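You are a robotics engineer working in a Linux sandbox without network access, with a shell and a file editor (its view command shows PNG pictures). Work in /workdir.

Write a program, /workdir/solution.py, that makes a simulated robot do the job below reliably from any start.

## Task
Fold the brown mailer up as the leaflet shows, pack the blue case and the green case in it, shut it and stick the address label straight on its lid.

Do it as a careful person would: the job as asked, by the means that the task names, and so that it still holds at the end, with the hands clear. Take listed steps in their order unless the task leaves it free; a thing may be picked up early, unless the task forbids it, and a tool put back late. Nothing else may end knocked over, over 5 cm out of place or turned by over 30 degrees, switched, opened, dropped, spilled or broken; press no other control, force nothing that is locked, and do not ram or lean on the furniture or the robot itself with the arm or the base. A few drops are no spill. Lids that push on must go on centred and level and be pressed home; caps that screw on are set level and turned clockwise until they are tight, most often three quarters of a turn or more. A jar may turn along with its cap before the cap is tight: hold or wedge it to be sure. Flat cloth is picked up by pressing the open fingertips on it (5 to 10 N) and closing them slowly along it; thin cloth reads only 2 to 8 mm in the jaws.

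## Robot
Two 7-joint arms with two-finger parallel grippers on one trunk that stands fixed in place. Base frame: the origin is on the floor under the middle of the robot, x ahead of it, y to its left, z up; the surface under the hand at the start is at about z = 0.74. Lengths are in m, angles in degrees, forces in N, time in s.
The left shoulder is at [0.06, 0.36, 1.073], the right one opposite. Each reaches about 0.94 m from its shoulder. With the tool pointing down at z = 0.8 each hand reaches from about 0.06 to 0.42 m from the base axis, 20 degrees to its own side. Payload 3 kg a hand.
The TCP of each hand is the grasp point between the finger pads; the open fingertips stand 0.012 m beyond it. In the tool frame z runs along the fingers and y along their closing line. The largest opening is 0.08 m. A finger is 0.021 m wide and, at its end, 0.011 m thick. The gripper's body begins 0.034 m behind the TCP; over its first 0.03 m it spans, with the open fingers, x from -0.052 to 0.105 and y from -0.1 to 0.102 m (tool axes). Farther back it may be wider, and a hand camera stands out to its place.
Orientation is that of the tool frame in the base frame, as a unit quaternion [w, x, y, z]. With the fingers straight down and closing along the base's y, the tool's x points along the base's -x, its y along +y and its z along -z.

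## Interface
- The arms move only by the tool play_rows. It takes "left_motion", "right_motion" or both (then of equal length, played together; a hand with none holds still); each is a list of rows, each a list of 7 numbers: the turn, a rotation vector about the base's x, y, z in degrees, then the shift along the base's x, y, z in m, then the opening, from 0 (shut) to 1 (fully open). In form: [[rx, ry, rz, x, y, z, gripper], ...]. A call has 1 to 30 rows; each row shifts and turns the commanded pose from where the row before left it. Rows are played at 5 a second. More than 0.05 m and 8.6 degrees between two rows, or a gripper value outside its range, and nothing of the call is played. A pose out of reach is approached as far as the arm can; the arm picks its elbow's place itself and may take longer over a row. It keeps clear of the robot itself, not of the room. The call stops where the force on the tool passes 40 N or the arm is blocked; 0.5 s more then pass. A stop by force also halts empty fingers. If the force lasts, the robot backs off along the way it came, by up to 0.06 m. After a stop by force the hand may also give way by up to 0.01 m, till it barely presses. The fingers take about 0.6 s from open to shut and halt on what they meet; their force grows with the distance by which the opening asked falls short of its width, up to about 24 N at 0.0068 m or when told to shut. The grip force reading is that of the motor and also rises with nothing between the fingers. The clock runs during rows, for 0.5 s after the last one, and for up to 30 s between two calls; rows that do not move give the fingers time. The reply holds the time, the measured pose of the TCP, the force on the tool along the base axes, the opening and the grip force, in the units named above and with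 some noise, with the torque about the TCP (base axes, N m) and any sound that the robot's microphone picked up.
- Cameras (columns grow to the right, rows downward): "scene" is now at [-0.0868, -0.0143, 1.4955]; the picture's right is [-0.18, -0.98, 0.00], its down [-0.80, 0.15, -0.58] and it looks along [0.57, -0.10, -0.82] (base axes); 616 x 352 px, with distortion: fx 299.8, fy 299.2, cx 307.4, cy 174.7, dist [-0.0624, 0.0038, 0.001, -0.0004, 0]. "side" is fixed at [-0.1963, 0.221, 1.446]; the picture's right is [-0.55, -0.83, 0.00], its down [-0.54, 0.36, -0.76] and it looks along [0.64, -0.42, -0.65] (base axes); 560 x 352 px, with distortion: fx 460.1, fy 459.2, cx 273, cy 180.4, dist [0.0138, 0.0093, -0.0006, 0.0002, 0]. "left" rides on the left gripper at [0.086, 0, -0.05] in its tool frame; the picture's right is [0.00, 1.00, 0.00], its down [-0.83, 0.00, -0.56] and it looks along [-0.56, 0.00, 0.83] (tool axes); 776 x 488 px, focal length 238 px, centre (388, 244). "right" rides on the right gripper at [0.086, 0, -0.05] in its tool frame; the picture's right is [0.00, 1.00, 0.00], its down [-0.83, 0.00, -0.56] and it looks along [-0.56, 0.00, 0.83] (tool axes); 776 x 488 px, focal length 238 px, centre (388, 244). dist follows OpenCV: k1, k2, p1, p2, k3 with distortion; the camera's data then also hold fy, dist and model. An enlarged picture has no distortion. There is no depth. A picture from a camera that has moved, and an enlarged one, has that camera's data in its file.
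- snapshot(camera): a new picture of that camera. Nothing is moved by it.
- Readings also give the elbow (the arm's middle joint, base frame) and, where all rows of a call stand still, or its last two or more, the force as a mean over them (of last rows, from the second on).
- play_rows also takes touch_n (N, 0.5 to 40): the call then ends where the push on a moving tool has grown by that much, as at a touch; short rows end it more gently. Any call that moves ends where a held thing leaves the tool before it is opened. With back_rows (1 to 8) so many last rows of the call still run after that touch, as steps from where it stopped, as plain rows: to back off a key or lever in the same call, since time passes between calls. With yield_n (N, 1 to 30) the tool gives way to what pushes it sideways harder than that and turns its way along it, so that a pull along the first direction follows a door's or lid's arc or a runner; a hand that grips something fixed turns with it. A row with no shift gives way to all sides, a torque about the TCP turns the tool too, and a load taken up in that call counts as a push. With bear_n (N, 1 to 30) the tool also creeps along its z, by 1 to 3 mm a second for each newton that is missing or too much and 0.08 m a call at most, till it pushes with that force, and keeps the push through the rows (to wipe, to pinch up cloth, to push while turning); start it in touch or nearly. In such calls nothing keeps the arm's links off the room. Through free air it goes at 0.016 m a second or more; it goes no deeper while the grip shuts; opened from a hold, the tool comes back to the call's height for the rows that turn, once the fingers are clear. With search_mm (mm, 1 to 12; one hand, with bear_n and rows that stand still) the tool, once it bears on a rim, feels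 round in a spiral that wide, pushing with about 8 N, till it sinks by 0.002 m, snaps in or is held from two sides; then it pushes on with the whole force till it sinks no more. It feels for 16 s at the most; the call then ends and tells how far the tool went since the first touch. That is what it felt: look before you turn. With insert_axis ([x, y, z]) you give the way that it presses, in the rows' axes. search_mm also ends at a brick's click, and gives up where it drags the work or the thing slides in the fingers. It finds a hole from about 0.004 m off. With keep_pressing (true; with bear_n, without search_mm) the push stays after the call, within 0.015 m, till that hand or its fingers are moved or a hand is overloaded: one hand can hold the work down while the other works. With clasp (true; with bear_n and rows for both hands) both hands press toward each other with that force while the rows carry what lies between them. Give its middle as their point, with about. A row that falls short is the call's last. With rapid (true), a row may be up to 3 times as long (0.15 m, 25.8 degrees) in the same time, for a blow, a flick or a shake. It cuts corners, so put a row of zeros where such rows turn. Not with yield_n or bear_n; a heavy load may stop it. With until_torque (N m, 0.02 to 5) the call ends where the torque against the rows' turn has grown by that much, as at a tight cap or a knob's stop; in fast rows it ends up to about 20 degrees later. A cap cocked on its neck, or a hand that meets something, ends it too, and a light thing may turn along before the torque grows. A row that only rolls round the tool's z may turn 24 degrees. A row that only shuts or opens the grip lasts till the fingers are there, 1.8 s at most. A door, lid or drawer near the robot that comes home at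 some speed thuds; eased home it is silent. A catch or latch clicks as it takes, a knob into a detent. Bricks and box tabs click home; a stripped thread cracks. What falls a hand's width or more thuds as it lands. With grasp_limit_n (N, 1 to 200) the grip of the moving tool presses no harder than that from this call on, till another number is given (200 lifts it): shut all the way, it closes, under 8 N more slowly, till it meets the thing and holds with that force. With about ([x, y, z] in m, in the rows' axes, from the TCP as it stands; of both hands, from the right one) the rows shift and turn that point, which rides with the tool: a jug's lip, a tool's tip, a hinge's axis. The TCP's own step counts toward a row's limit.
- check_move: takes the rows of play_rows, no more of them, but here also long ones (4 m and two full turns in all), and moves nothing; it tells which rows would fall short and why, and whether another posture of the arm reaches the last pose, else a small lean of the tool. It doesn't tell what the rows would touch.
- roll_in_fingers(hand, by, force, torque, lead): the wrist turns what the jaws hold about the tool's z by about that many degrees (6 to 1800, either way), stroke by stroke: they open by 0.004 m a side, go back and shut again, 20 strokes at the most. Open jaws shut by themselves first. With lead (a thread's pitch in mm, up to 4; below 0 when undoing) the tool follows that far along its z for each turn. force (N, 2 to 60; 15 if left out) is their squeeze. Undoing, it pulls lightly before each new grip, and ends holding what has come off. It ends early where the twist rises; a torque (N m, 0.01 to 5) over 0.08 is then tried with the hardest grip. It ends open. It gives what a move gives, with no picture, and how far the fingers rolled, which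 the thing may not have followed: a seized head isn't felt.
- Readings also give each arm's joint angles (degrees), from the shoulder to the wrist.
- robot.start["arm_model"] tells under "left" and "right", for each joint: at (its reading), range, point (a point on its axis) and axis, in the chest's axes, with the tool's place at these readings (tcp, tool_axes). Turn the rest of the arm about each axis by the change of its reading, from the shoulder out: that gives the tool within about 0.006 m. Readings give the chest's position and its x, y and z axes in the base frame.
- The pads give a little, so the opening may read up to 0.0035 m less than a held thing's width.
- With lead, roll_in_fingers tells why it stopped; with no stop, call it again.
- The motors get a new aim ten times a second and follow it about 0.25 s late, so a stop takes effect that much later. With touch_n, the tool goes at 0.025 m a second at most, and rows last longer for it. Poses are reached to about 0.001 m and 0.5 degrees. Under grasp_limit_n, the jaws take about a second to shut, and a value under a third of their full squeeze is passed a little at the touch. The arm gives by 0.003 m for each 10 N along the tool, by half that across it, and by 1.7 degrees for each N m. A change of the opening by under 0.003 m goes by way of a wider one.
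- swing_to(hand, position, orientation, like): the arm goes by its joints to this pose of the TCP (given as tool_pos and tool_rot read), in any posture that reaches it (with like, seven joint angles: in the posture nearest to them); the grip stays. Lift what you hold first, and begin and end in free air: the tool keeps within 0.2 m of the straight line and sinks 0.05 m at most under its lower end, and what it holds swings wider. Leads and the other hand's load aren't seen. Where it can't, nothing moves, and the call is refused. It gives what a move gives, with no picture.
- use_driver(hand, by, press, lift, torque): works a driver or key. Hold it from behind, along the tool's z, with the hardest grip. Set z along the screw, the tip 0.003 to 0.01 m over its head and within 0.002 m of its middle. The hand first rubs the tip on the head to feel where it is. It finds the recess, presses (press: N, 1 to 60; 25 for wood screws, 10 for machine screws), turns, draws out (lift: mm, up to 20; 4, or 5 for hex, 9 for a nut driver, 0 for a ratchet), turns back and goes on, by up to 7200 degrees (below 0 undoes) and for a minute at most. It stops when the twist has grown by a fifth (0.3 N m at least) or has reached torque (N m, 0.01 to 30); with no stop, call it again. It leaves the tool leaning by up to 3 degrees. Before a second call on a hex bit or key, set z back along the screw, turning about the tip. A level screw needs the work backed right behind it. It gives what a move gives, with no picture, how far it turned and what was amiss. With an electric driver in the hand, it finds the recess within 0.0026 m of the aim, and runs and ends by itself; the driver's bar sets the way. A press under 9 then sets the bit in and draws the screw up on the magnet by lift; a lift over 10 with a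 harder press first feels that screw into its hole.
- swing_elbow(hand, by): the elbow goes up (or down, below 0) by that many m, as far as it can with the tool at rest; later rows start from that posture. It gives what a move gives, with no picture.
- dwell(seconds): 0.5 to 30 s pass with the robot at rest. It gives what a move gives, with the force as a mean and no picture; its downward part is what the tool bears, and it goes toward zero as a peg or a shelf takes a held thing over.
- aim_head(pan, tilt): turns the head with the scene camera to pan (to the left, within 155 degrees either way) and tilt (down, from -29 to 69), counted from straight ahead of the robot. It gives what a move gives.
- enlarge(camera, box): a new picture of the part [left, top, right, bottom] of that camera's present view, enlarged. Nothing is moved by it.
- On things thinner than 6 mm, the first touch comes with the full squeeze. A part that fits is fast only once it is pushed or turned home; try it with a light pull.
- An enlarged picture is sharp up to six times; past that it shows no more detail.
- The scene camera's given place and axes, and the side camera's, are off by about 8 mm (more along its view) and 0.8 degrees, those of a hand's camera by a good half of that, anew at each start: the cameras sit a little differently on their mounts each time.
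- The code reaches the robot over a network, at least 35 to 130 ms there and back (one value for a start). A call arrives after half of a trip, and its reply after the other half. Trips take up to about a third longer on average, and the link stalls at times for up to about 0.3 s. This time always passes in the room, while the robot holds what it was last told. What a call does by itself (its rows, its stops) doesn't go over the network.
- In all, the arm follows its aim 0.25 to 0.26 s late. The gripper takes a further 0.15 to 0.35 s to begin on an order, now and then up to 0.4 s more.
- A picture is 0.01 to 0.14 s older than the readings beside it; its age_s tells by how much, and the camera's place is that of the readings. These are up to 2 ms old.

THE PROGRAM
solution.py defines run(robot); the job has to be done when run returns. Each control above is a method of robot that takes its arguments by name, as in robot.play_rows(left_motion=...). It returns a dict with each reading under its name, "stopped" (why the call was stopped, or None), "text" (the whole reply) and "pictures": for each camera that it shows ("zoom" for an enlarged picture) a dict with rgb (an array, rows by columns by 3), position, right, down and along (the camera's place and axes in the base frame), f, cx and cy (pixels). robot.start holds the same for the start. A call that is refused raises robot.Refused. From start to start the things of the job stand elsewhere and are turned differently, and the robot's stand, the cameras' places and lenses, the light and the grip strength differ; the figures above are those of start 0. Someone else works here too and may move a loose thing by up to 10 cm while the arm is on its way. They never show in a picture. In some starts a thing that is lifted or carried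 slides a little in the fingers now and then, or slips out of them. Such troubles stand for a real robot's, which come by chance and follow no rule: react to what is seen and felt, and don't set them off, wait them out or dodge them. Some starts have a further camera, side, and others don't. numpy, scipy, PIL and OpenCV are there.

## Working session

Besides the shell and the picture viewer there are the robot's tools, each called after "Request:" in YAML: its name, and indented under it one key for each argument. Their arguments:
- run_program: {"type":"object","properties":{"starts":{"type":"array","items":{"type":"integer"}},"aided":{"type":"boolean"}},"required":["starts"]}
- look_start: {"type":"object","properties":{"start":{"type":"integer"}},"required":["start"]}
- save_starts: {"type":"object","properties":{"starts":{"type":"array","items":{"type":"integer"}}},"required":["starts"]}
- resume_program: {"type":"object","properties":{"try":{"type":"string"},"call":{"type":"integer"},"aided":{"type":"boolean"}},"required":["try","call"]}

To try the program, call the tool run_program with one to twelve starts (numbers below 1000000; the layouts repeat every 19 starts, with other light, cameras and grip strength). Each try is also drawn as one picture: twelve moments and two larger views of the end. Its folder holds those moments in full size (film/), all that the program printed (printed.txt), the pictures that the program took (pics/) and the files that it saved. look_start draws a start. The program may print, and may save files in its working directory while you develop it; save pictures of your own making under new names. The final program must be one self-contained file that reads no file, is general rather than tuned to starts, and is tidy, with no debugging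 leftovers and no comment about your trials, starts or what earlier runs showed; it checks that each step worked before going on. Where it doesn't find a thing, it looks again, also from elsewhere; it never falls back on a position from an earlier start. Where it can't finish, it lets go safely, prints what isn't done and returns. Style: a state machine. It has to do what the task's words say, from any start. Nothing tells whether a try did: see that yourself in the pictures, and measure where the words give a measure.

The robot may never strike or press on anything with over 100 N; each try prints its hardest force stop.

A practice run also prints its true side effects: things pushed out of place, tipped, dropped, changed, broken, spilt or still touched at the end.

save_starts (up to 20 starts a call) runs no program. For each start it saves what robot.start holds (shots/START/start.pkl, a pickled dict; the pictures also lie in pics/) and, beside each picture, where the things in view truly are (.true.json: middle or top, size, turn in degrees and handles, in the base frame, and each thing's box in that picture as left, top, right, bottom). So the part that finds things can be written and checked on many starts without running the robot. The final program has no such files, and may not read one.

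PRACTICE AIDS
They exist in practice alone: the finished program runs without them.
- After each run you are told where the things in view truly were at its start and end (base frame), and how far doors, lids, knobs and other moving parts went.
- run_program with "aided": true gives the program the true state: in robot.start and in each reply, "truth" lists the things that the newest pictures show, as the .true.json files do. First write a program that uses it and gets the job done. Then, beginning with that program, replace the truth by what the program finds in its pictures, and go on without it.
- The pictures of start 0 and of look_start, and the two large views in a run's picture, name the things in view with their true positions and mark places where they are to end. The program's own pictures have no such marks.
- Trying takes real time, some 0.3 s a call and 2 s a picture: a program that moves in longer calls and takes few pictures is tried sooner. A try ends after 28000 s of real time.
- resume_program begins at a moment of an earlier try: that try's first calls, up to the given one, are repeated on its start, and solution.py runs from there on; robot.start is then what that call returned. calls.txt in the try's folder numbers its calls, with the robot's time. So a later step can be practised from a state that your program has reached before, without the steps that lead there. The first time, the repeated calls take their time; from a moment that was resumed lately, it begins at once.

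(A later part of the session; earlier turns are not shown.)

Request:
run_program:
  starts: [136,137,138,139,140,141,142,143,144,145,146,147]

```text
start 136: the program ran to its end; ended at 1052 s after 785 calls; force stops 0; side effects: none; picture: runs/082_start136/film.png
truly, at the start (base frame, m): brown mailer middle [0.594, -0.087, 0.742], turned 84.0 degrees; case middle [0.479, 0.205, 0.748], turned 64.0 degrees; brown mailer inside top [0.59, -0.087, 0.743], turned 84.0 degrees; case middle [0.621, 0.231, 0.748], turned -119.0 degrees; address label middle [0.498, -0.437, 0.815], turned -54.0 degrees; label feeder middle [0.538, -0.407, 0.777], turned -54.0 degrees; brown mailer left inner wall middle [0.576, -0.263, 0.742], turned to -0.0 degrees (shut 90.0, open 0.0); brown mailer left wall top middle [0.58, -0.231, 0.742], turned to -0.0 degrees (shut 90.0, open 0.0); brown mailer left outer wall middle [0.583, -0.199, 0.742], turned to -0.0 degrees (shut 90.0, open 0.0); brown mailer left back ear middle [0.512, -0.179, 0.742], turned to 0.0 degrees (shut 90.0, open 0.0); brown mailer left front ear middle [0.657, -0.194, 0.742], turned to -0.0 degrees (shut 90.0, open 0.0); guide pin middle [0.44, 0.365, 0.792], turned -90.0 degrees; brown mailer left lid wing middle [0.438, -0.165, 0.742], turned to -0.0 degrees (shut 90.0, open 0.0); guide pin middle [0.39, 0.365, 0.792], turned -90.0 degrees; small black plate middle [0.555, 0.375, 0.76], turned -90.0 degrees; pin block middle [0.415, 0.365, 0.752], turned -90.0 degrees
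truly, at the end (base frame, m): brown mailer middle [0.486, -0.06, 0.741], turned -88.0 degrees; case middle [0.484, -0.06, 0.751], turned 91.0 degrees; brown mailer inside top [0.49, -0.06, 0.743], turned -88.0 degrees; case middle [0.484, -0.061, 0.767], turned -88.0 degrees; address label middle [0.485, -0.078, 0.799], turned -88.0 degrees; guide pin middle [0.44, 0.365, 0.792], turned -90.0 degrees; guide pin middle [0.39, 0.365, 0.792], turned -90.0 degrees; pin block middle [0.415, 0.365, 0.752], turned -90.0 degrees; label feeder middle [0.538, -0.407, 0.777], turned -54.0 degrees; small black plate middle [0.555, 0.375, 0.76], turned -90.0 degrees; brown mailer right wall top middle [0.489, -0.14, 0.799], turned to 92.0 degrees (shut 90.0, open 0.0); small black plate middle [0.555, 0.455, 0.76], turned -90.0 degrees; ribbed rest middle [0.555, 0.415, 0.748], turned -90.0 degrees; brown mailer right front ear middle [0.46, -0.141, 0.771], turned to 89.3 degrees (shut 90.0, open 0.0); brown mailer right outer wall middle [0.489, -0.143, 0.771], turned to 89.5 degrees (shut 90.0, open 0.0); brown mailer right inner wall middle [0.489, -0.136, 0.771], turned to 87.2 degrees (shut 90.0, open 0.0)
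truly, parts that move: brown mailer left inner wall turns from 90 (shut) to 0 (open) degrees: -0 at the start, -0 to -0 on the way, -0 at the end; brown mailer left wall top turns from 90 (shut) to 0 (open) degrees: -0 at the start, -0 to -0 on the way, -0 at the end; brown mailer left outer wall turns from 90 (shut) to 0 (open) degrees: -0 at the start, -0 to -0 on the way, -0 at the end; brown mailer left back ear turns from 90 (shut) to 0 (open) degrees: 0 at the start, 0 to 0 on the way, 0 at the end; brown mailer left front ear turns from 90 (shut) to 0 (open) degrees: -0 at the start, -0 to -0 on the way, 0 at the end; brown mailer left lid wing turns from 90 (shut) to 0 (open) degrees: -0 at the start, -0 to -0 on the way, -0 at the end; brown mailer right inner wall turns from 90 (shut) to 0 (open) degrees: -0 at the start, -0 to -0 on the way, -0 at the end; brown mailer right lid wing turns from 90 (shut) to 0 (open) degrees: -0 at the start, -0 to -0 on the way, -0 at the end
The mailer is folded, packed, shut and labelled.

start 137: the program ran to its end; ended at 1104 s after 857 calls; force stops 1, the hardest at 40 N; side effects: none; picture: runs/082_start137/film.png
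truly, at the start (base frame, m): brown mailer middle [0.342, -0.054, 0.741], turned -113.0 degrees; case middle [0.504, 0.095, 0.748], turned 81.0 degrees; brown mailer inside top [0.346, -0.055, 0.743], turned -113.0 degrees; case middle [0.417, 0.22, 0.748], turned -35.0 degrees; address label middle [0.513, -0.339, 0.815], turned -90.0 degrees; label feeder middle [0.563, -0.339, 0.777], turned -90.0 degrees; brown mailer left inner wall middle [0.41, 0.109, 0.741], turned to -0.0 degrees (shut 90.0, open 0.0); small black plate middle [0.455, 0.375, 0.76], turned -90.0 degrees; brown mailer left wall top middle [0.398, 0.08, 0.741], turned to -0.0 degrees (shut 90.0, open 0.0); brown mailer left back ear middle [0.448, 0.01, 0.741], turned to 0.0 degrees (shut 90.0, open 0.0); brown mailer left lid wing middle [0.514, -0.025, 0.741], turned to 0.0 degrees (shut 90.0, open 0.0); brown mailer left outer wall middle [0.386, 0.05, 0.741], turned to -0.0 degrees (shut 90.0, open 0.0); brown mailer right lid wing middle [0.442, -0.196, 0.741], turned to 0.0 degrees (shut 90.0, open 0.0); guide pin middle [0.34, 0.365, 0.792], turned -90.0 degrees; ribbed rest middle [0.455, 0.415, 0.748], turned -90.0 degrees; brown mailer tuck flap middle [0.542, -0.137, 0.741], turned to -0.0 degrees (shut 90.0, open 0.0)
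truly, at the end (base frame, m): brown mailer middle [0.478, -0.046, 0.741], turned -89.0 degrees; case middle [0.48, -0.046, 0.751], turned 91.0 degrees; brown mailer inside top [0.482, -0.046, 0.743], turned -89.0 degrees; case middle [0.48, -0.045, 0.767], turned -89.0 degrees; address label middle [0.477, -0.048, 0.799], turned -84.0 degrees; guide pin middle [0.34, 0.365, 0.792], turned -90.0 degrees; small black plate middle [0.455, 0.375, 0.76], turned -90.0 degrees; guide pin middle [0.29, 0.365, 0.792], turned -90.0 degrees; label feeder middle [0.563, -0.339, 0.777], turned -90.0 degrees; small black plate middle [0.455, 0.455, 0.76], turned -90.0 degrees; ribbed rest middle [0.455, 0.415, 0.748], turned -90.0 degrees; pin block middle [0.315, 0.365, 0.752], turned -90.0 degrees; brown mailer right wall top middle [0.479, -0.126, 0.799], turned to 91.8 degrees (shut 90.0, open 0.0); gripper head middle [0.555, 0.545, 0.793], turned -90.0 degrees; brown mailer right outer wall middle [0.479, -0.129, 0.771], turned to 89.5 degrees (shut 90.0, open 0.0); brown mailer right inner wall middle [0.479, -0.122, 0.771], turned to 87.5 degrees (shut 90.0, open 0.0)
truly, parts that move: brown mailer left inner wall turns from 90 (shut) to 0 (open) degrees: -0 at the start, -0 to -0 on the way, -0 at the end; brown mailer left wall top turns from 90 (shut) to 0 (open) degrees: -0 at the start, -0 to 0.1 on the way, 0.1 at the end; brown mailer left back ear turns from 90 (shut) to 0 (open) degrees: 0 at the start, 0 to 0 on the way, 0 at the end; brown mailer left lid wing turns from 90 (shut) to 0 (open) degrees: 0 at the start, 0 to 0 on the way, 0 at the end; brown mailer left outer wall turns from 90 (shut) to 0 (open) degrees: -0 at the start, -0 to -0 on the way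, -0 at the end; brown mailer right lid wing turns from 90 (shut) to 0 (open) degrees: 0 at the start, 0 to 0 on the way, 0 at the end; brown mailer tuck flap turns from 90 (shut) to 0 (open) degrees: -0 at the start, -0 to -0 on the way, -0 at the end; brown mailer right back ear turns from 90 (shut) to 0 (open) degrees: 0 at the start, 0 to 0 on the way, 0 at the end
Trouble raising the tuck flap: the left hand was stopped: stopped in row 5 (right hand): the force on the tool passed its limit at 40 N (the readings are from after the stop); the commanded pose is now the measured one
The mailer is folded, packed, shut and labelled.

start 138: the program ran to its end; ended at 963 s after 744 calls; force stops 0; side effects: none; picture: runs/082_start138/film.png
truly, at the start (base frame, m): brown mailer middle [0.398, -0.176, 0.741], turned -92.0 degrees; case middle [0.599, 0.186, 0.748], turned -107.0 degrees; brown mailer inside top [0.402, -0.176, 0.743], turned -92.0 degrees; case middle [0.582, 0.045, 0.748], turned 56.0 degrees; address label middle [0.416, -0.479, 0.815], turned -68.0 degrees; label feeder middle [0.463, -0.461, 0.777], turned -68.0 degrees; brown mailer right wall top middle [0.393, -0.321, 0.741], turned to -0.0 degrees (shut 90.0, open 0.0); brown mailer right inner wall middle [0.392, -0.352, 0.741], turned to -0.0 degrees (shut 90.0, open 0.0); brown mailer right back ear middle [0.468, -0.278, 0.741], turned to 0.0 degrees (shut 90.0, open 0.0); brown mailer right outer wall middle [0.395, -0.288, 0.741], turned to -0.0 degrees (shut 90.0, open 0.0); brown mailer right lid wing middle [0.542, -0.274, 0.741], turned to 0.0 degrees (shut 90.0, open 0.0); brown mailer left lid wing middle [0.548, -0.088, 0.741], turned to 0.0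 degrees (shut 90.0, open 0.0); brown mailer left back ear middle [0.474, -0.079, 0.741], turned to 0.0 degrees (shut 90.0, open 0.0); brown mailer right front ear middle [0.322, -0.273, 0.741], turned to -0.0 degrees (shut 90.0, open 0.0); brown mailer left inner wall middle [0.404, 0.0, 0.741], turned to -0.0 degrees (shut 90.0, open 0.0); brown mailer left wall top middle [0.403, -0.031, 0.741], turned to -0.0 degrees (shut 90.0, open 0.0)
truly, at the end (base frame, m): brown mailer middle [0.487, -0.104, 0.741], turned -90.0 degrees; brown mailer inside top [0.491, -0.104, 0.743], turned -90.0 degrees; case middle [0.489, -0.103, 0.767], turned 89.0 degrees; address label middle [0.483, -0.123, 0.799], turned -91.0 degrees; guide pin middle [0.44, 0.315, 0.792], turned -90.0 degrees; guide pin middle [0.39, 0.315, 0.792], turned -90.0 degrees; pin block middle [0.415, 0.315, 0.752], turned -90.0 degrees; label feeder middle [0.463, -0.461, 0.777], turned -68.0 degrees; brown mailer right wall top middle [0.486, -0.184, 0.799], turned to 92.1 degrees (shut 90.0, open 0.0); small black plate middle [0.555, 0.325, 0.76], turned -90.0 degrees; small black plate middle [0.555, 0.405, 0.76], turned -90.0 degrees; brown mailer right front ear middle [0.458, -0.184, 0.771], turned to 89.3 degrees (shut 90.0, open 0.0); brown mailer right outer wall middle [0.486, -0.188, 0.771], turned to 89.5 degrees (shut 90.0, open 0.0); brown mailer right lid wing middle [0.488, -0.174, 0.776], turned to 94.5 degrees (shut 90.0, open 0.0); brown mailer right inner wall middle [0.486, -0.18, 0.771], turned to 87.2 degrees (shut 90.0, open 0.0); ribbed rest middle [0.555, 0.365, 0.748], turned -90.0 degrees
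truly, parts that move: brown mailer right wall top turns from 90 (shut) to 0 (open) degrees: -0 at the start, -0 to -0 on the way, -0 at the end; brown mailer right inner wall turns from 90 (shut) to 0 (open) degrees: -0 at the start, -0 to -0 on the way, -0 at the end; brown mailer right back ear turns from 90 (shut) to 0 (open) degrees: 0 at the start, 0 to 0 on the way, 0 at the end; brown mailer right outer wall turns from 90 (shut) to 0 (open) degrees: -0 at the start, -0 to -0 on the way, -0 at the end; brown mailer right lid wing turns from 90 (shut) to 0 (open) degrees: 0 at the start, 0 to 0 on the way, 0 at the end; brown mailer left lid wing turns from 90 (shut) to 0 (open) degrees: 0 at the start, 0 to 0 on the way, 0 at the end; brown mailer left back ear turns from 90 (shut) to 0 (open) degrees: 0 at the start, 0 to 0 on the way, 0 at the end; brown mailer right front ear turns from 90 (shut) to 0 (open) degrees: -0 at the start, -0 to -0 on the way, -0 at the end
The mailer is folded, packed, shut and labelled.

start 139: the program ran to its end; ended at 1027 s after 791 calls; force stops 1, the hardest at 40 N; side effects: none; picture: runs/082_start139/film.png
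truly, at the start (base frame, m): brown mailer middle [0.631, -0.062, 0.742], turned -117.0 degrees; case middle [0.731, 0.275, 0.748], turned 156.0 degrees; brown mailer inside top [0.635, -0.064, 0.743], turned -117.0 degrees; case middle [0.781, 0.133, 0.748], turned -16.0 degrees; address label middle [0.797, -0.39, 0.815], turned -119.0 degrees; brown mailer right back ear middle [0.651, -0.184, 0.742], turned to -0.0 degrees (shut 90.0, open 0.0); brown mailer right wall top middle [0.566, -0.192, 0.742], turned to -0.0 degrees (shut 90.0, open 0.0); brown mailer right inner wall middle [0.551, -0.22, 0.742], turned to -0.0 degrees (shut 90.0, open 0.0); brown mailer right lid wing middle [0.72, -0.212, 0.742], turned to -0.0 degrees (shut 90.0, open 0.0); brown mailer right outer wall middle [0.58, -0.163, 0.742], turned to -0.0 degrees (shut 90.0, open 0.0); guide pin middle [0.59, 0.365, 0.792], turned -90.0 degrees; brown mailer left front ear middle [0.612, 0.059, 0.742], turned to -0.0 degrees (shut 90.0, open 0.0); brown mailer back wall middle [0.698, -0.096, 0.742], turned to -0.1 degrees (shut 90.0, open 0.0); brown mailer right front ear middle [0.521, -0.118, 0.742], turned to -0.0 degrees (shut 90.0, open 0.0); brown mailer lid middle [0.763, -0.129, 0.742], turned to -0.0 degrees (shut 90.0, open 0.0); guide pin middle [0.64, 0.365, 0.792], turned -90.0 degrees
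truly, at the end (base frame, m): brown mailer middle [0.583, -0.051, 0.741], turned -88.0 degrees; case middle [0.584, -0.052, 0.751], turned 92.0 degrees; brown mailer inside top [0.587, -0.051, 0.743], turned -88.0 degrees; case middle [0.585, -0.05, 0.767], turned -88.0 degrees; address label middle [0.581, -0.071, 0.799], turned -89.0 degrees; guide pin middle [0.59, 0.365, 0.792], turned -90.0 degrees; guide pin middle [0.64, 0.365, 0.792], turned -90.0 degrees; pin block middle [0.615, 0.365, 0.752], turned -90.0 degrees; brown mailer right wall top middle [0.585, -0.131, 0.799], turned to 90.8 degrees (shut 90.0, open 0.0); brown mailer right front ear middle [0.556, -0.132, 0.771], turned to 89.3 degrees (shut 90.0, open 0.0); brown mailer right outer wall middle [0.585, -0.135, 0.771], turned to 89.5 degrees (shut 90.0, open 0.0); brown mailer right inner wall middle [0.585, -0.127, 0.771], turned to 88.5 degrees (shut 90.0, open 0.0); brown mailer right lid wing middle [0.586, -0.122, 0.776], turned to 93.9 degrees (shut 90.0, open 0.0); brown mailer right back ear middle [0.61, -0.131, 0.768], turned to 89.4 degrees (shut 90.0, open 0.0); nest tray middle [0.615, 0.54, 0.757], turned -90.0 degrees; brown mailer front wall middle [0.535, -0.052, 0.77], turned to 84.7 degrees (shut 90.0, open 0.0)
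truly, parts that move: brown mailer right back ear turns from 90 (shut) to 0 (open) degrees: -0 at the start, -0 to -0 on the way, -0 at the end; brown mailer right wall top turns from 90 (shut) to 0 (open) degrees: -0 at the start, -0 to -0 on the way, -0 at the end; brown mailer right inner wall turns from 90 (shut) to 0 (open) degrees: -0 at the start, -0 to -0 on the way, -0 at the end; brown mailer right lid wing turns from 90 (shut) to 0 (open) degrees: -0 at the start, -0 to -0 on the way, -0 at the end; brown mailer right outer wall turns from 90 (shut) to 0 (open) degrees: -0 at the start, -0 to -0 on the way, -0 at the end; brown mailer left front ear turns from 90 (shut) to 0 (open) degrees: -0 at the start, -0 to -0 on the way, -0 at the end; brown mailer back wall turns from 90 (shut) to 0 (open) degrees: -0.1 at the start, -0.1 to -0.1 on the way, -0.1 at the end; brown mailer right front ear turns from 90 (shut) to 0 (open) degrees: -0 at the start, -0 to -0 on the way, -0 at the end
The mailer is folded, packed, shut and labelled.

start 140: the program ran to its end; ended at 1200 s after 886 calls; force stops 0; side effects: none; picture: runs/082_start140/film.png
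truly, at the start (base frame, m): brown mailer middle [0.716, -0.092, 0.742], turned 100.0 degrees; case middle [0.451, 0.064, 0.748], turned -42.0 degrees; brown mailer inside top [0.712, -0.092, 0.743], turned 100.0 degrees; case middle [0.566, 0.12, 0.748], turned 94.0 degrees; address label middle [0.434, -0.477, 0.815], turned -69.0 degrees; brown mailer right inner wall middle [0.684, 0.082, 0.742], turned to -0.0 degrees (shut 90.0, open 0.0); guide pin middle [0.49, 0.315, 0.792], turned -90.0 degrees; brown mailer right wall top middle [0.69, 0.051, 0.742], turned to -0.0 degrees (shut 90.0, open 0.0); small black plate middle [0.605, 0.325, 0.76], turned -90.0 degrees; brown mailer right back ear middle [0.626, -0.007, 0.742], turned to -0.0 degrees (shut 90.0, open 0.0); brown mailer right outer wall middle [0.696, 0.019, 0.742], turned to -0.0 degrees (shut 90.0, open 0.0); guide pin middle [0.44, 0.315, 0.792], turned -90.0 degrees; brown mailer tuck flap middle [0.502, -0.13, 0.742], turned to 0.0 degrees (shut 90.0, open 0.0); brown mailer left lid wing middle [0.587, -0.209, 0.742], turned to -0.0 degrees (shut 90.0, open 0.0); label feeder middle [0.48, -0.459, 0.777], turned -69.0 degrees; brown mailer right lid wing middle [0.554, -0.026, 0.742], turned to -0.0 degrees (shut 90.0, open 0.0)
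truly, at the end (base frame, m): brown mailer middle [0.488, -0.106, 0.741], turned -87.0 degrees; case middle [0.49, -0.105, 0.751], turned -88.0 degrees; brown mailer inside top [0.492, -0.106, 0.743], turned -87.0 degrees; case middle [0.49, -0.103, 0.767], turned 92.0 degrees; address label middle [0.487, -0.127, 0.799], turned -87.0 degrees; guide pin middle [0.44, 0.315, 0.792], turned -90.0 degrees; guide pin middle [0.49, 0.315, 0.792], turned -90.0 degrees; pin block middle [0.465, 0.315, 0.752], turned -90.0 degrees; label feeder middle [0.48, -0.459, 0.777], turned -69.0 degrees; brown mailer right wall top middle [0.492, -0.186, 0.799], turned to 90.7 degrees (shut 90.0, open 0.0); brown mailer right front ear middle [0.463, -0.188, 0.771], turned to 89.3 degrees (shut 90.0, open 0.0); brown mailer right outer wall middle [0.493, -0.189, 0.771], turned to 89.5 degrees (shut 90.0, open 0.0); brown mailer right lid wing middle [0.494, -0.176, 0.776], turned to 94.5 degrees (shut 90.0, open 0.0); brown mailer right inner wall middle [0.492, -0.182, 0.771], turned to 88.6 degrees (shut 90.0, open 0.0); nest tray middle [0.465, 0.49, 0.757], turned -90.0 degrees; brown mailer right back ear middle [0.518, -0.184, 0.768], turned to 89.4 degrees (shut 90.0, open 0.0)
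truly, parts that move: brown mailer right inner wall turns from 90 (shut) to 0 (open) degrees: -0 at the start, -0 to -0 on the way, -0 at the end; brown mailer right wall top turns from 90 (shut) to 0 (open) degrees: -0 at the start, -0 to -0 on the way, -0 at the end; brown mailer right back ear turns from 90 (shut) to 0 (open) degrees: -0 at the start, -0 to -0 on the way, -0 at the end; brown mailer right outer wall turns from 90 (shut) to 0 (open) degrees: -0 at the start, -0 to -0 on the way, -0 at the end; brown mailer tuck flap turns from 90 (shut) to 0 (open) degrees: 0 at the start, 0 to 0 on the way, 0 at the end; brown mailer left lid wing turns from 90 (shut) to 0 (open) degrees: -0 at the start, -0 to -0 on the way, -0 at the end; brown mailer right lid wing turns from 90 (shut) to 0 (open) degrees: -0 at the start, -0 to -0 on the way, -0 at the end; brown mailer lid turns from 90 (shut) to 0 (open) degrees: -0 at the start, -0 to -0 on the way, -0 at the end
The mailer is folded, packed, shut and labelled.

start 141: the program ran to its end; ended at 1033 s after 760 calls; force stops 0; side effects: none; picture: runs/082_start141/film.png
truly, at the start (base frame, m): brown mailer middle [0.528, -0.12, 0.741], turned -104.0 degrees; case middle [0.734, 0.2, 0.748], turned 80.0 degrees; brown mailer inside top [0.532, -0.121, 0.743], turned -104.0 degrees; case middle [0.669, 0.065, 0.748], turned -111.0 degrees; address label middle [0.65, -0.473, 0.815], turned -63.0 degrees; guide pin middle [0.54, 0.315, 0.792], turned -90.0 degrees; small black plate middle [0.655, 0.325, 0.76], turned -90.0 degrees; guide pin middle [0.49, 0.315, 0.792], turned -90.0 degrees; pin block middle [0.515, 0.315, 0.752], turned -90.0 degrees; ribbed rest middle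 [0.655, 0.365, 0.748], turned -90.0 degrees; brown mailer left inner wall middle [0.571, 0.051, 0.741], turned to -0.0 degrees (shut 90.0, open 0.0); small black plate middle [0.655, 0.405, 0.76], turned -90.0 degrees; brown mailer left wall top middle [0.563, 0.02, 0.741], turned to -0.0 degrees (shut 90.0, open 0.0); brown mailer right inner wall middle [0.486, -0.292, 0.741], turned to -0.0 degrees (shut 90.0, open 0.0); brown mailer right wall top middle [0.494, -0.261, 0.741], turned to -0.0 degrees (shut 90.0, open 0.0); brown mailer right outer wall middle [0.501, -0.23, 0.741], turned to -0.0 degrees (shut 90.0, open 0.0)
truly, at the end (base frame, m): brown mailer middle [0.51, -0.104, 0.741], turned -89.0 degrees; case middle [0.511, -0.102, 0.751], turned 89.0 degrees; brown mailer inside top [0.514, -0.104, 0.743], turned -89.0 degrees; case middle [0.509, -0.105, 0.767], turned -90.0 degrees; address label middle [0.507, -0.12, 0.799], turned -89.0 degrees; guide pin middle [0.49, 0.315, 0.792], turned -90.0 degrees; guide pin middle [0.54, 0.315, 0.792], turned -90.0 degrees; pin block middle [0.515, 0.315, 0.752], turned -90.0 degrees; brown mailer right wall top middle [0.512, -0.185, 0.799], turned to 91.7 degrees (shut 90.0, open 0.0); brown mailer right front ear middle [0.483, -0.185, 0.771], turned to 89.3 degrees (shut 90.0, open 0.0); brown mailer right outer wall middle [0.512, -0.188, 0.771], turned to 89.5 degrees (shut 90.0, open 0.0); brown mailer right lid wing middle [0.513, -0.175, 0.776], turned to 94.1 degrees (shut 90.0, open 0.0); brown mailer right inner wall middle [0.512, -0.181, 0.771], turned to 87.6 degrees (shut 90.0, open 0.0); brown mailer right back ear middle [0.537, -0.184, 0.768], turned to 89.4 degrees (shut 90.0, open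 0.0); nest tray middle [0.515, 0.49, 0.757], turned -90.0 degrees; brown mailer lid middle [0.511, -0.104, 0.797], turned to 91.7 degrees (shut 90.0, open 0.0)
truly, parts that move: brown mailer left inner wall turns from 90 (shut) to 0 (open) degrees: -0 at the start, -0 to -0 on the way, -0 at the end; brown mailer left wall top turns from 90 (shut) to 0 (open) degrees: -0 at the start, -0 to -0 on the way, -0 at the end; brown mailer right inner wall turns from 90 (shut) to 0 (open) degrees: -0 at the start, -0 to -0 on the way, -0 at the end; brown mailer right wall top turns from 90 (shut) to 0 (open) degrees: -0 at the start, -0 to -0 on the way, -0 at the end; brown mailer right outer wall turns from 90 (shut) to 0 (open) degrees: -0 at the start, -0 to -0 on the way, 0 at the end; brown mailer right front ear turns from 90 (shut) to 0 (open) degrees: -0 at the start, -0 to -0 on the way, -0 at the end; brown mailer right back ear turns from 90 (shut) to 0 (open) degrees: 0 at the start, 0 to 0 on the way, 0 at the end; brown mailer left back ear turns from 90 (shut) to 0 (open) degrees: 0 at the start, 0 to 0 on the way, 0 at the end
The mailer is folded, packed, shut and labelled.

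start 142: the program ran to its end; ended at 1221 s after 922 calls; force stops 1, the hardest at 40 N; side effects: none; picture: runs/082_start142/film.png
truly, at the start (base frame, m): brown mailer middle [0.452, -0.289, 0.742], turned 23.0 degrees; case middle [0.349, 0.041, 0.748], turned -102.0 degrees; brown mailer inside top [0.451, -0.285, 0.743], turned 23.0 degrees; case middle [0.536, 0.036, 0.748], turned -21.0 degrees; address label middle [0.549, -0.439, 0.815], turned -118.0 degrees; label feeder middle [0.593, -0.462, 0.777], turned -118.0 degrees; brown mailer left front ear middle [0.389, -0.394, 0.742], turned to -0.0 degrees (shut 90.0, open 0.0); brown mailer front wall middle [0.481, -0.357, 0.742], turned to -0.0 degrees (shut 90.0, open 0.0); brown mailer right lid wing middle [0.48, -0.117, 0.742], turned to -0.0 degrees (shut 90.0, open 0.0); brown mailer tuck flap middle [0.368, -0.089, 0.742], turned to 0.0 degrees (shut 90.0, open 0.0); brown mailer left outer wall middle [0.349, -0.332, 0.742], turned to -0.0 degrees (shut 90.0, open 0.0); brown mailer right front ear middle [0.572, -0.317, 0.742], turned to -0.0 degrees (shut 90.0, open 0.0); brown mailer left wall top middle [0.319, -0.345, 0.742], turned to -0.0 degrees (shut 90.0, open 0.0); brown mailer lid middle [0.395, -0.153, 0.742], turned to -0.0 degrees (shut 90.0, open 0.0); brown mailer left inner wall middle [0.29, -0.357, 0.742], turned to -0.0 degrees (shut 90.0, open 0.0); brown mailer right back ear middle [0.515, -0.183, 0.742], turned to -0.0 degrees (shut 90.0, open 0.0)
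truly, at the end (base frame, m): brown mailer middle [0.474, -0.141, 0.741], turned -90.0 degrees; case middle [0.477, -0.142, 0.751], turned -90.0 degrees; brown mailer inside top [0.478, -0.141, 0.743], turned -90.0 degrees; case middle [0.479, -0.142, 0.767], turned -91.0 degrees; address label middle [0.47, -0.157, 0.799], turned -90.0 degrees; guide pin middle [0.39, 0.265, 0.792], turned -90.0 degrees; brown mailer right wall top middle [0.474, -0.221, 0.799], turned to 91.0 degrees (shut 90.0, open 0.0); guide pin middle [0.34, 0.265, 0.792], turned -90.0 degrees; small black plate middle [0.505, 0.355, 0.76], turned -90.0 degrees; brown mailer right front ear middle [0.445, -0.221, 0.771], turned to 89.3 degrees (shut 90.0, open 0.0); small black plate middle [0.505, 0.275, 0.76], turned -90.0 degrees; brown mailer right outer wall middle [0.473, -0.225, 0.771], turned to 89.5 degrees (shut 90.0, open 0.0); brown mailer right lid wing middle [0.475, -0.211, 0.776], turned to 95.2 degrees (shut 90.0, open 0.0); brown mailer right inner wall middle [0.474, -0.218, 0.771], turned to 88.3 degrees (shut 90.0, open 0.0); pin block middle [0.365, 0.265, 0.752], turned -90.0 degrees; ribbed rest middle [0.505, 0.315, 0.748], turned -90.0 degrees
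truly, parts that move: brown mailer left front ear turns from 90 (shut) to 0 (open) degrees: -0 at the start, -0 to -0 on the way, 0 at the end; brown mailer front wall turns from 90 (shut) to 0 (open) degrees: -0 at the start, -0 to -0 on the way, -0 at the end; brown mailer right lid wing turns from 90 (shut) to 0 (open) degrees: -0 at the start, -0 to -0 on the way, -0 at the end; brown mailer tuck flap turns from 90 (shut) to 0 (open) degrees: 0 at the start, 0 to 0 on the way, 0 at the end; brown mailer left outer wall turns from 90 (shut) to 0 (open) degrees: -0 at the start, -0 to -0 on the way, -0 at the end; brown mailer right front ear turns from 90 (shut) to 0 (open) degrees: -0 at the start, -0 to -0 on the way, 0 at the end; brown mailer left wall top turns from 90 (shut) to 0 (open) degrees: -0 at the start, -0 to -0 on the way, -0 at the end; brown mailer lid turns from 90 (shut) to 0 (open) degrees: -0 at the start, -0 to -0 on the way, 0 at the end
Trouble clearing the cases off the work place: the left hand was stopped: stopped in row 3 (left hand): the held thing left the tool; the commanded pose is now the measured one
Trouble clearing the cases off the work place: the left hand was stopped: stopped in row 14 (left hand): the held thing left the tool; the commanded pose is now the measured one
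The mailer is folded, packed, shut and labelled.

start 143: the program ran to its end; ended at 1286 s after 959 calls; force stops 0; side effects: none; picture: runs/082_start143/film.png
truly, at the start (base frame, m): brown mailer middle [0.541, -0.098, 0.742], turned -105.0 degrees; case middle [0.68, 0.104, 0.748], turned 70.0 degrees; brown mailer inside top [0.544, -0.099, 0.743], turned -105.0 degrees; case middle [0.767, 0.227, 0.748], turned -29.0 degrees; address label middle [0.64, -0.358, 0.815], turned -119.0 degrees; brown mailer right inner wall middle [0.494, -0.268, 0.742], turned to -0.0 degrees (shut 90.0, open 0.0); brown mailer right wall top middle [0.502, -0.238, 0.742], turned to -0.0 degrees (shut 90.0, open 0.0); brown mailer right outer wall middle [0.511, -0.207, 0.742], turned to -0.0 degrees (shut 90.0, open 0.0); brown mailer right back ear middle [0.585, -0.213, 0.742], turned to -0.0 degrees (shut 90.0, open 0.0); brown mailer right front ear middle [0.444, -0.175, 0.742], turned to -0.0 degrees (shut 90.0, open 0.0); label feeder middle [0.684, -0.382, 0.777], turned -119.0 degrees; brown mailer left inner wall middle [0.587, 0.072, 0.742], turned to -0.0 degrees (shut 90.0, open 0.0); brown mailer right lid wing middle [0.658, -0.226, 0.742], turned to -0.0 degrees (shut 90.0, open 0.0); brown mailer left wall top middle [0.579, 0.042, 0.742], turned to -0.0 degrees (shut 90.0, open 0.0); brown mailer left front ear middle [0.496, 0.017, 0.742], turned to -0.0 degrees (shut 90.0, open 0.0); guide pin middle [0.54, 0.365, 0.792], turned -90.0 degrees
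truly, at the end (base frame, m): brown mailer middle [0.497, -0.039, 0.741], turned -88.0 degrees; case middle [0.5, -0.039, 0.751], turned 93.0 degrees; brown mailer inside top [0.501, -0.039, 0.743], turned -88.0 degrees; case middle [0.5, -0.038, 0.767], turned -88.0 degrees; address label middle [0.495, -0.059, 0.799], turned -88.0 degrees; guide pin middle [0.49, 0.365, 0.792], turned -90.0 degrees; guide pin middle [0.54, 0.365, 0.792], turned -90.0 degrees; pin block middle [0.515, 0.365, 0.752], turned -90.0 degrees; brown mailer right wall top middle [0.5, -0.119, 0.799], turned to 91.7 degrees (shut 90.0, open 0.0); brown mailer right front ear middle [0.472, -0.12, 0.77], turned to 89.3 degrees (shut 90.0, open 0.0); brown mailer right outer wall middle [0.5, -0.123, 0.771], turned to 89.5 degrees (shut 90.0, open 0.0); brown mailer right inner wall middle [0.5, -0.115, 0.771], turned to 87.6 degrees (shut 90.0, open 0.0); brown mailer right lid wing middle [0.501, -0.109, 0.776], turned to 94.7 degrees (shut 90.0, open 0.0); nest tray middle [0.515, 0.54, 0.757], turned -90.0 degrees; small black plate middle [0.655, 0.375, 0.76], turned -90.0 degrees; brown mailer right back ear middle [0.525, -0.118, 0.768], turned to 89.4 degrees (shut 90.0, open 0.0)
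truly, parts that move: brown mailer right inner wall turns from 90 (shut) to 0 (open) degrees: -0 at the start, -0 to -0 on the way, -0 at the end; brown mailer right wall top turns from 90 (shut) to 0 (open) degrees: -0 at the start, -0 to -0 on the way, -0 at the end; brown mailer right outer wall turns from 90 (shut) to 0 (open) degrees: -0 at the start, -0 to -0 on the way, 0 at the end; brown mailer right back ear turns from 90 (shut) to 0 (open) degrees: -0 at the start, -0 to -0 on the way, -0 at the end; brown mailer right front ear turns from 90 (shut) to 0 (open) degrees: -0 at the start, -0 to -0 on the way, -0 at the end; brown mailer left inner wall turns from 90 (shut) to 0 (open) degrees: -0 at the start, -0 to -0 on the way, -0 at the end; brown mailer right lid wing turns from 90 (shut) to 0 (open) degrees: -0 at the start, -0 to -0 on the way, 0 at the end; brown mailer left wall top turns from 90 (shut) to 0 (open) degrees: -0 at the start, -0 to -0 on the way, -0 at the end
Trouble raising the front wall: the front wall stands at only 12 degrees
Trouble raising the tuck flap: the right hand was stopped: stopped in row 1 (left hand): the arm was blocked (hand on something outside); the commanded pose is now the measured one
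Trouble raising the tuck flap: the tuck flap did not stay up
The mailer is folded, packed, shut and labelled.

start 144: the program ran to its end; ended at 1149 s after 875 calls; force stops 0; side effects: none; picture: runs/082_start144/film.png
truly, at the start (base frame, m): brown mailer middle [0.574, -0.162, 0.742], turned -42.0 degrees; case middle [0.522, 0.213, 0.748], turned -62.0 degrees; brown mailer inside top [0.577, -0.159, 0.743], turned -42.0 degrees; case middle [0.684, 0.152, 0.748], turned 144.0 degrees; address label middle [0.561, -0.443, 0.815], turned -69.0 degrees; brown mailer left lid wing middle [0.602, 0.01, 0.742], turned to -0.0 degrees (shut 90.0, open 0.0); brown mailer left back ear middle [0.548, -0.041, 0.742], turned to 0.0 degrees (shut 90.0, open 0.0); brown mailer left inner wall middle [0.442, -0.045, 0.742], turned to -0.0 degrees (shut 90.0, open 0.0); brown mailer left wall top middle [0.466, -0.066, 0.742], turned to -0.0 degrees (shut 90.0, open 0.0); brown mailer lid middle [0.672, -0.052, 0.742], turned to -0.0 degrees (shut 90.0, open 0.0); brown mailer left outer wall middle [0.49, -0.087, 0.742], turned to -0.0 degrees (shut 90.0, open 0.0); brown mailer tuck flap middle [0.718, 0.0, 0.742], turned to 0.0 degrees (shut 90.0, open 0.0); brown mailer back wall middle [0.624, -0.106, 0.742], turned to -0.1 degrees (shut 90.0, open 0.0); guide pin middle [0.54, 0.365, 0.792], turned -90.0 degrees; guide pin middle [0.49, 0.365, 0.792], turned -90.0 degrees; brown mailer front wall middle [0.525, -0.217, 0.742], turned to -0.0 degrees (shut 90.0, open 0.0)
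truly, at the end (base frame, m): brown mailer middle [0.495, -0.054, 0.741], turned -84.0 degrees; case middle [0.495, -0.053, 0.751], turned -85.0 degrees; brown mailer inside top [0.499, -0.053, 0.743], turned -84.0 degrees; case middle [0.496, -0.053, 0.767], turned 95.0 degrees; address label middle [0.495, -0.075, 0.799], turned -84.0 degrees; guide pin middle [0.49, 0.365, 0.792], turned -90.0 degrees; guide pin middle [0.54, 0.365, 0.792], turned -90.0 degrees; pin block middle [0.515, 0.365, 0.752], turned -90.0 degrees; brown mailer right wall top middle [0.503, -0.134, 0.799], turned to 91.0 degrees (shut 90.0, open 0.0); label feeder middle [0.608, -0.425, 0.777], turned -69.0 degrees; brown mailer right front ear middle [0.474, -0.136, 0.771], turned to 89.3 degrees (shut 90.0, open 0.0); brown mailer right outer wall middle [0.504, -0.137, 0.771], turned to 89.5 degrees (shut 90.0, open 0.0); brown mailer right inner wall middle [0.503, -0.13, 0.771], turned to 88.3 degrees (shut 90.0, open 0.0); brown mailer right lid wing middle [0.504, -0.124, 0.776], turned to 94.7 degrees (shut 90.0, open 0.0); brown mailer right back ear middle [0.529, -0.131, 0.768], turned to 89.4 degrees (shut 90.0, open 0.0); small black plate middle [0.655, 0.375, 0.76], turned -90.0 degrees
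truly, parts that move: brown mailer left lid wing turns from 90 (shut) to 0 (open) degrees: -0 at the start, -0 to -0 on the way, -0 at the end; brown mailer left back ear turns from 90 (shut) to 0 (open) degrees: 0 at the start, 0 to 0 on the way, 0 at the end; brown mailer left inner wall turns from 90 (shut) to 0 (open) degrees: -0 at the start, -0 to -0 on the way, -0 at the end; brown mailer left wall top turns from 90 (shut) to 0 (open) degrees: -0 at the start, -0 to -0 on the way, -0 at the end; brown mailer lid turns from 90 (shut) to 0 (open) degrees: -0 at the start, -0 to -0 on the way, -0 at the end; brown mailer left outer wall turns from 90 (shut) to 0 (open) degrees: -0 at the start, -0 to -0 on the way, -0 at the end; brown mailer tuck flap turns from 90 (shut) to 0 (open) degrees: 0 at the start, 0 to 0 on the way, 0 at the end; brown mailer back wall turns from 90 (shut) to 0 (open) degrees: -0.1 at the start, -0.1 to -0.1 on the way, -0.1 at the end
Trouble clearing the cases off the work place: the left hand was stopped: stopped in row 3 (left hand): the held thing left the tool; the commanded pose is now the measured one
Trouble packing the cases: the left hand was stopped: stopped in row 7 (left hand): the held thing left the tool; the commanded pose is now the measured one
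Trouble packing the cases: the left hand was stopped: stopped in row 7 (left hand): the held thing left the tool; the commanded pose is now the measured one
The mailer is folded, packed, shut and labelled.

start 145: the program ran to its end; ended at 1133 s after 883 calls; force stops 0; side effects: none; picture: runs/082_start145/film.png
truly, at the start (base frame, m): brown mailer middle [0.627, -0.158, 0.742], turned -30.0 degrees; case middle [0.696, 0.238, 0.748], turned -43.0 degrees; brown mailer inside top [0.629, -0.155, 0.743], turned -30.0 degrees; case middle [0.522, 0.068, 0.748], turned -137.0 degrees; address label middle [0.625, -0.434, 0.815], turned -60.0 degrees; brown mailer tuck flap middle [0.737, 0.028, 0.742], turned to 0.0 degrees (shut 90.0, open 0.0); brown mailer left lid wing middle [0.622, 0.015, 0.742], turned to -0.0 degrees (shut 90.0, open 0.0); brown mailer lid middle [0.702, -0.031, 0.742], turned to -0.0 degrees (shut 90.0, open 0.0); brown mailer left front ear middle [0.504, -0.171, 0.742], turned to -0.0 degrees (shut 90.0, open 0.0); brown mailer front wall middle [0.59, -0.222, 0.742], turned to -0.0 degrees (shut 90.0, open 0.0); small black plate middle [0.655, 0.375, 0.76], turned -90.0 degrees; guide pin middle [0.54, 0.365, 0.792], turned -90.0 degrees; brown mailer left back ear middle [0.578, -0.045, 0.742], turned to 0.0 degrees (shut 90.0, open 0.0); leaflet middle [0.928, 0.002, 0.873], turned -78.0 degrees; label feeder middle [0.668, -0.409, 0.777], turned -60.0 degrees; guide pin middle [0.49, 0.365, 0.792], turned -90.0 degrees
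truly, at the end (base frame, m): brown mailer middle [0.486, -0.055, 0.741], turned -89.0 degrees; case middle [0.487, -0.055, 0.751], turned -88.0 degrees; brown mailer inside top [0.49, -0.055, 0.743], turned -89.0 degrees; case middle [0.487, -0.055, 0.767], turned -89.0 degrees; address label middle [0.483, -0.073, 0.799], turned -89.0 degrees; guide pin middle [0.49, 0.365, 0.792], turned -90.0 degrees; guide pin middle [0.54, 0.365, 0.792], turned -90.0 degrees; pin block middle [0.515, 0.365, 0.752], turned -90.0 degrees; brown mailer right wall top middle [0.488, -0.135, 0.799], turned to 92.3 degrees (shut 90.0, open 0.0); brown mailer right front ear middle [0.46, -0.136, 0.771], turned to 89.3 degrees (shut 90.0, open 0.0); brown mailer right outer wall middle [0.488, -0.138, 0.771], turned to 89.5 degrees (shut 90.0, open 0.0); brown mailer right lid wing middle [0.49, -0.126, 0.776], turned to 93.3 degrees (shut 90.0, open 0.0); brown mailer right inner wall middle [0.488, -0.131, 0.771], turned to 87.0 degrees (shut 90.0, open 0.0); brown mailer right back ear middle [0.514, -0.134, 0.768], turned to 89.4 degrees (shut 90.0, open 0.0); nest tray middle [0.515, 0.54, 0.757], turned -90.0 degrees; small black plate middle [0.655, 0.375, 0.76], turned -90.0 degrees
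truly, parts that move: brown mailer tuck flap turns from 90 (shut) to 0 (open) degrees: 0 at the start, 0 to 0 on the way, 0 at the end; brown mailer left lid wing turns from 90 (shut) to 0 (open) degrees: -0 at the start, -0 to -0 on the way, -0 at the end; brown mailer lid turns from 90 (shut) to 0 (open) degrees: -0 at the start, -0 to -0 on the way, -0 at the end; brown mailer left front ear turns from 90 (shut) to 0 (open) degrees: -0 at the start, -0 to -0 on the way, -0 at the end; brown mailer front wall turns from 90 (shut) to 0 (open) degrees: -0 at the start, -0 to -0 on the way, -0 at the end; brown mailer left back ear turns from 90 (shut) to 0 (open) degrees: 0 at the start, 0 to 0 on the way, 0 at the end; brown mailer right front ear turns from 90 (shut) to 0 (open) degrees: -0 at the start, -0 to -0 on the way, 0 at the end; brown mailer left outer wall turns from 90 (shut) to 0 (open) degrees: -0 at the start, -0 to -0 on the way, -0 at the end
Trouble clearing the cases off the work place: the left hand was stopped: stopped in row 3 (left hand): the force on the tool changed by as much as was asked; the commanded pose now lies on the row's line, as far along as the tool got
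Trouble raising the front wall: the front wall stands at only 17 degrees
Trouble packing the cases: the left hand was stopped: stopped in row 4 (left hand): the held thing left the tool; the commanded pose is now the measured one
The mailer is folded, packed, shut and labelled.

start 146: the program ran to its end; ended at 1034 s after 787 calls; force stops 0; side effects: none; picture: runs/082_start146/film.png
truly, at the start (base frame, m): brown mailer middle [0.671, -0.094, 0.742], turned 155.0 degrees; case middle [0.522, 0.176, 0.748], turned 105.0 degrees; brown mailer inside top [0.669, -0.098, 0.743], turned 155.0 degrees; case middle [0.772, 0.157, 0.748], turned -65.0 degrees; address label middle [0.661, -0.47, 0.815], turned -90.0 degrees; brown mailer right front ear middle [0.611, 0.014, 0.742], turned to -0.0 degrees (shut 90.0, open 0.0); guide pin middle [0.54, 0.315, 0.792], turned -90.0 degrees; guide pin middle [0.59, 0.315, 0.792], turned -90.0 degrees; brown mailer right inner wall middle [0.511, -0.02, 0.742], turned to -0.0 degrees (shut 90.0, open 0.0); brown mailer right wall top middle [0.54, -0.033, 0.742], turned to -0.0 degrees (shut 90.0, open 0.0); brown mailer right outer wall middle [0.569, -0.047, 0.742], turned to -0.0 degrees (shut 90.0, open 0.0); pin block middle [0.565, 0.315, 0.752], turned -90.0 degrees; brown mailer tuck flap middle [0.58, -0.29, 0.742], turned to 0.0 degrees (shut 90.0, open 0.0); brown mailer front wall middle [0.702, -0.027, 0.742], turned to -0.0 degrees (shut 90.0, open 0.0); brown mailer lid middle [0.609, -0.228, 0.742], turned to -0.0 degrees (shut 90.0, open 0.0); brown mailer right lid wing middle [0.525, -0.188, 0.742], turned to -0.0 degrees (shut 90.0, open 0.0)
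truly, at the end (base frame, m): brown mailer middle [0.52, -0.095, 0.741], turned -87.0 degrees; case middle [0.523, -0.095, 0.751], turned 93.0 degrees; brown mailer inside top [0.524, -0.094, 0.743], turned -87.0 degrees; case middle [0.523, -0.095, 0.767], turned -86.0 degrees; address label middle [0.518, -0.113, 0.799], turned -87.0 degrees; guide pin middle [0.54, 0.315, 0.792], turned -90.0 degrees; guide pin middle [0.59, 0.315, 0.792], turned -90.0 degrees; brown mailer right wall top middle [0.524, -0.175, 0.8], turned to 90.1 degrees (shut 90.0, open 0.0); pin block middle [0.565, 0.315, 0.752], turned -90.0 degrees; brown mailer right front ear middle [0.495, -0.176, 0.771], turned to 89.3 degrees (shut 90.0, open 0.0); brown mailer right outer wall middle [0.524, -0.178, 0.771], turned to 89.5 degrees (shut 90.0, open 0.0); brown mailer right lid wing middle [0.525, -0.165, 0.776], turned to 93.7 degrees (shut 90.0, open 0.0); brown mailer right inner wall middle [0.524, -0.171, 0.771], turned to 89.2 degrees (shut 90.0, open 0.0); brown mailer right back ear middle [0.549, -0.173, 0.768], turned to 89.4 degrees (shut 90.0, open 0.0); nest tray middle [0.565, 0.49, 0.757], turned -90.0 degrees; brown mailer lid middle [0.52, -0.095, 0.797], turned to 91.7 degrees (shut 90.0, open 0.0)
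truly, parts that move: brown mailer right front ear turns from 90 (shut) to 0 (open) degrees: -0 at the start, -0 to -0 on the way, -0 at the end; brown mailer right inner wall turns from 90 (shut) to 0 (open) degrees: -0 at the start, -0 to -0 on the way, -0 at the end; brown mailer right wall top turns from 90 (shut) to 0 (open) degrees: -0 at the start, -0 to -0 on the way, -0 at the end; brown mailer right outer wall turns from 90 (shut) to 0 (open) degrees: -0 at the start, -0 to -0 on the way, -0 at the end; brown mailer tuck flap turns from 90 (shut) to 0 (open) degrees: 0 at the start, 0 to 0 on the way, 0 at the end; brown mailer front wall turns from 90 (shut) to 0 (open) degrees: -0 at the start, -0 to -0 on the way, -0 at the end; brown mailer lid turns from 90 (shut) to 0 (open) degrees: -0 at the start, -0 to -0 on the way, -0 at the end; brown mailer right lid wing turns from 90 (shut) to 0 (open) degrees: -0 at the start, -0 to -0 on the way, -0 at the end
The mailer is folded, packed, shut and labelled.

start 147: the program ran to its end; ended at 1040 s after 793 calls; force stops 0; side effects: none; picture: runs/082_start147/film.png
truly, at the start (base frame, m): brown mailer middle [0.484, -0.229, 0.742], turned -41.0 degrees; case middle [0.378, 0.09, 0.748], turned -46.0 degrees; brown mailer inside top [0.486, -0.226, 0.743], turned -41.0 degrees; case middle [0.495, 0.079, 0.748], turned -124.0 degrees; address label middle [0.551, -0.466, 0.815], turned -80.0 degrees; leaflet middle [0.781, -0.055, 0.873], turned -76.0 degrees; label feeder middle [0.601, -0.457, 0.777], turned -80.0 degrees; brown mailer right front ear middle [0.51, -0.35, 0.742], turned to -0.0 degrees (shut 90.0, open 0.0); brown mailer tuck flap middle [0.627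, -0.067, 0.742], turned to -0.0 degrees (shut 90.0, open 0.0); brown mailer front wall middle [0.434, -0.285, 0.742], turned to -0.0 degrees (shut 90.0, open 0.0); brown mailer right wall top middle [0.592, -0.325, 0.742], turned to 0.0 degrees (shut 90.0, open 0.0); brown mailer right outer wall middle [0.568, -0.304, 0.742], turned to 0.1 degrees (shut 90.0, open 0.0); brown mailer left lid wing middle [0.511, -0.058, 0.742], turned to 0.2 degrees (shut 90.0, open 0.0); brown mailer right inner wall middle [0.616, -0.346, 0.742], turned to 0.0 degrees (shut 90.0, open 0.0); brown mailer lid middle [0.581, -0.119, 0.742], turned to 0.0 degrees (shut 90.0, open 0.0); brown mailer right lid wing middle [0.65, -0.181, 0.742], turned to -0.0 degrees (shut 90.0, open 0.0)
truly, at the end (base frame, m): brown mailer middle [0.496, -0.109, 0.741], turned -92.0 degrees; case middle [0.497, -0.106, 0.751], turned -92.0 degrees; brown mailer inside top [0.5, -0.109, 0.743], turned -92.0 degrees; case middle [0.496, -0.107, 0.767], turned -92.0 degrees; address label middle [0.5, -0.127, 0.801], turned -92.0 degrees; guide pin middle [0.39, 0.315, 0.792], turned -90.0 degrees; guide pin middle [0.34, 0.315, 0.792], turned -90.0 degrees; small black plate middle [0.505, 0.325, 0.76], turned -90.0 degrees; brown mailer right wall top middle [0.493, -0.189, 0.799], turned to 90.6 degrees (shut 90.0, open 0.0); pin block middle [0.365, 0.315, 0.752], turned -90.0 degrees; small black plate middle [0.505, 0.405, 0.76], turned -90.0 degrees; ribbed rest middle [0.505, 0.365, 0.748], turned -90.0 degrees; brown mailer right front ear middle [0.465, -0.188, 0.771], turned to 89.3 degrees (shut 90.0, open 0.0); brown mailer right outer wall middle [0.493, -0.192, 0.771], turned to 89.4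 degrees (shut 90.0, open 0.0); brown mailer right lid wing middle [0.503, -0.179, 0.779], turned to 95.1 degrees (shut 90.0, open 0.0); brown mailer right inner wall middle [0.494, -0.185, 0.771], turned to 88.7 degrees (shut 90.0, open 0.0)
truly, parts that move: brown mailer right front ear turns from 90 (shut) to 0 (open) degrees: -0 at the start, -0 to -0 on the way, -0 at the end; brown mailer tuck flap turns from 90 (shut) to 0 (open) degrees: -0 at the start, -0 to -0 on the way, -0 at the end; brown mailer front wall turns from 90 (shut) to 0 (open) degrees: -0 at the start, -0 to -0 on the way, -0 at the end; brown mailer right wall top turns from 90 (shut) to 0 (open) degrees: 0 at the start, 0 to 0 on the way, 0 at the end; brown mailer right outer wall turns from 90 (shut) to 0 (open) degrees: 0.1 at the start, 0.1 to 0.1 on the way, 0.1 at the end; brown mailer left lid wing turns from 90 (shut) to 0 (open) degrees: 0.2 at the start, 0.2 to 0.2 on the way, 0.2 at the end; brown mailer right inner wall turns from 90 (shut) to 0 (open) degrees: 0 at the start, 0 to 0 on the way, 0 at the end; brown mailer lid turns from 90 (shut) to 0 (open) degrees: 0 at the start, 0 to 0 on the way, 0 at the end
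The mailer is folded, packed, shut and labelled.
```

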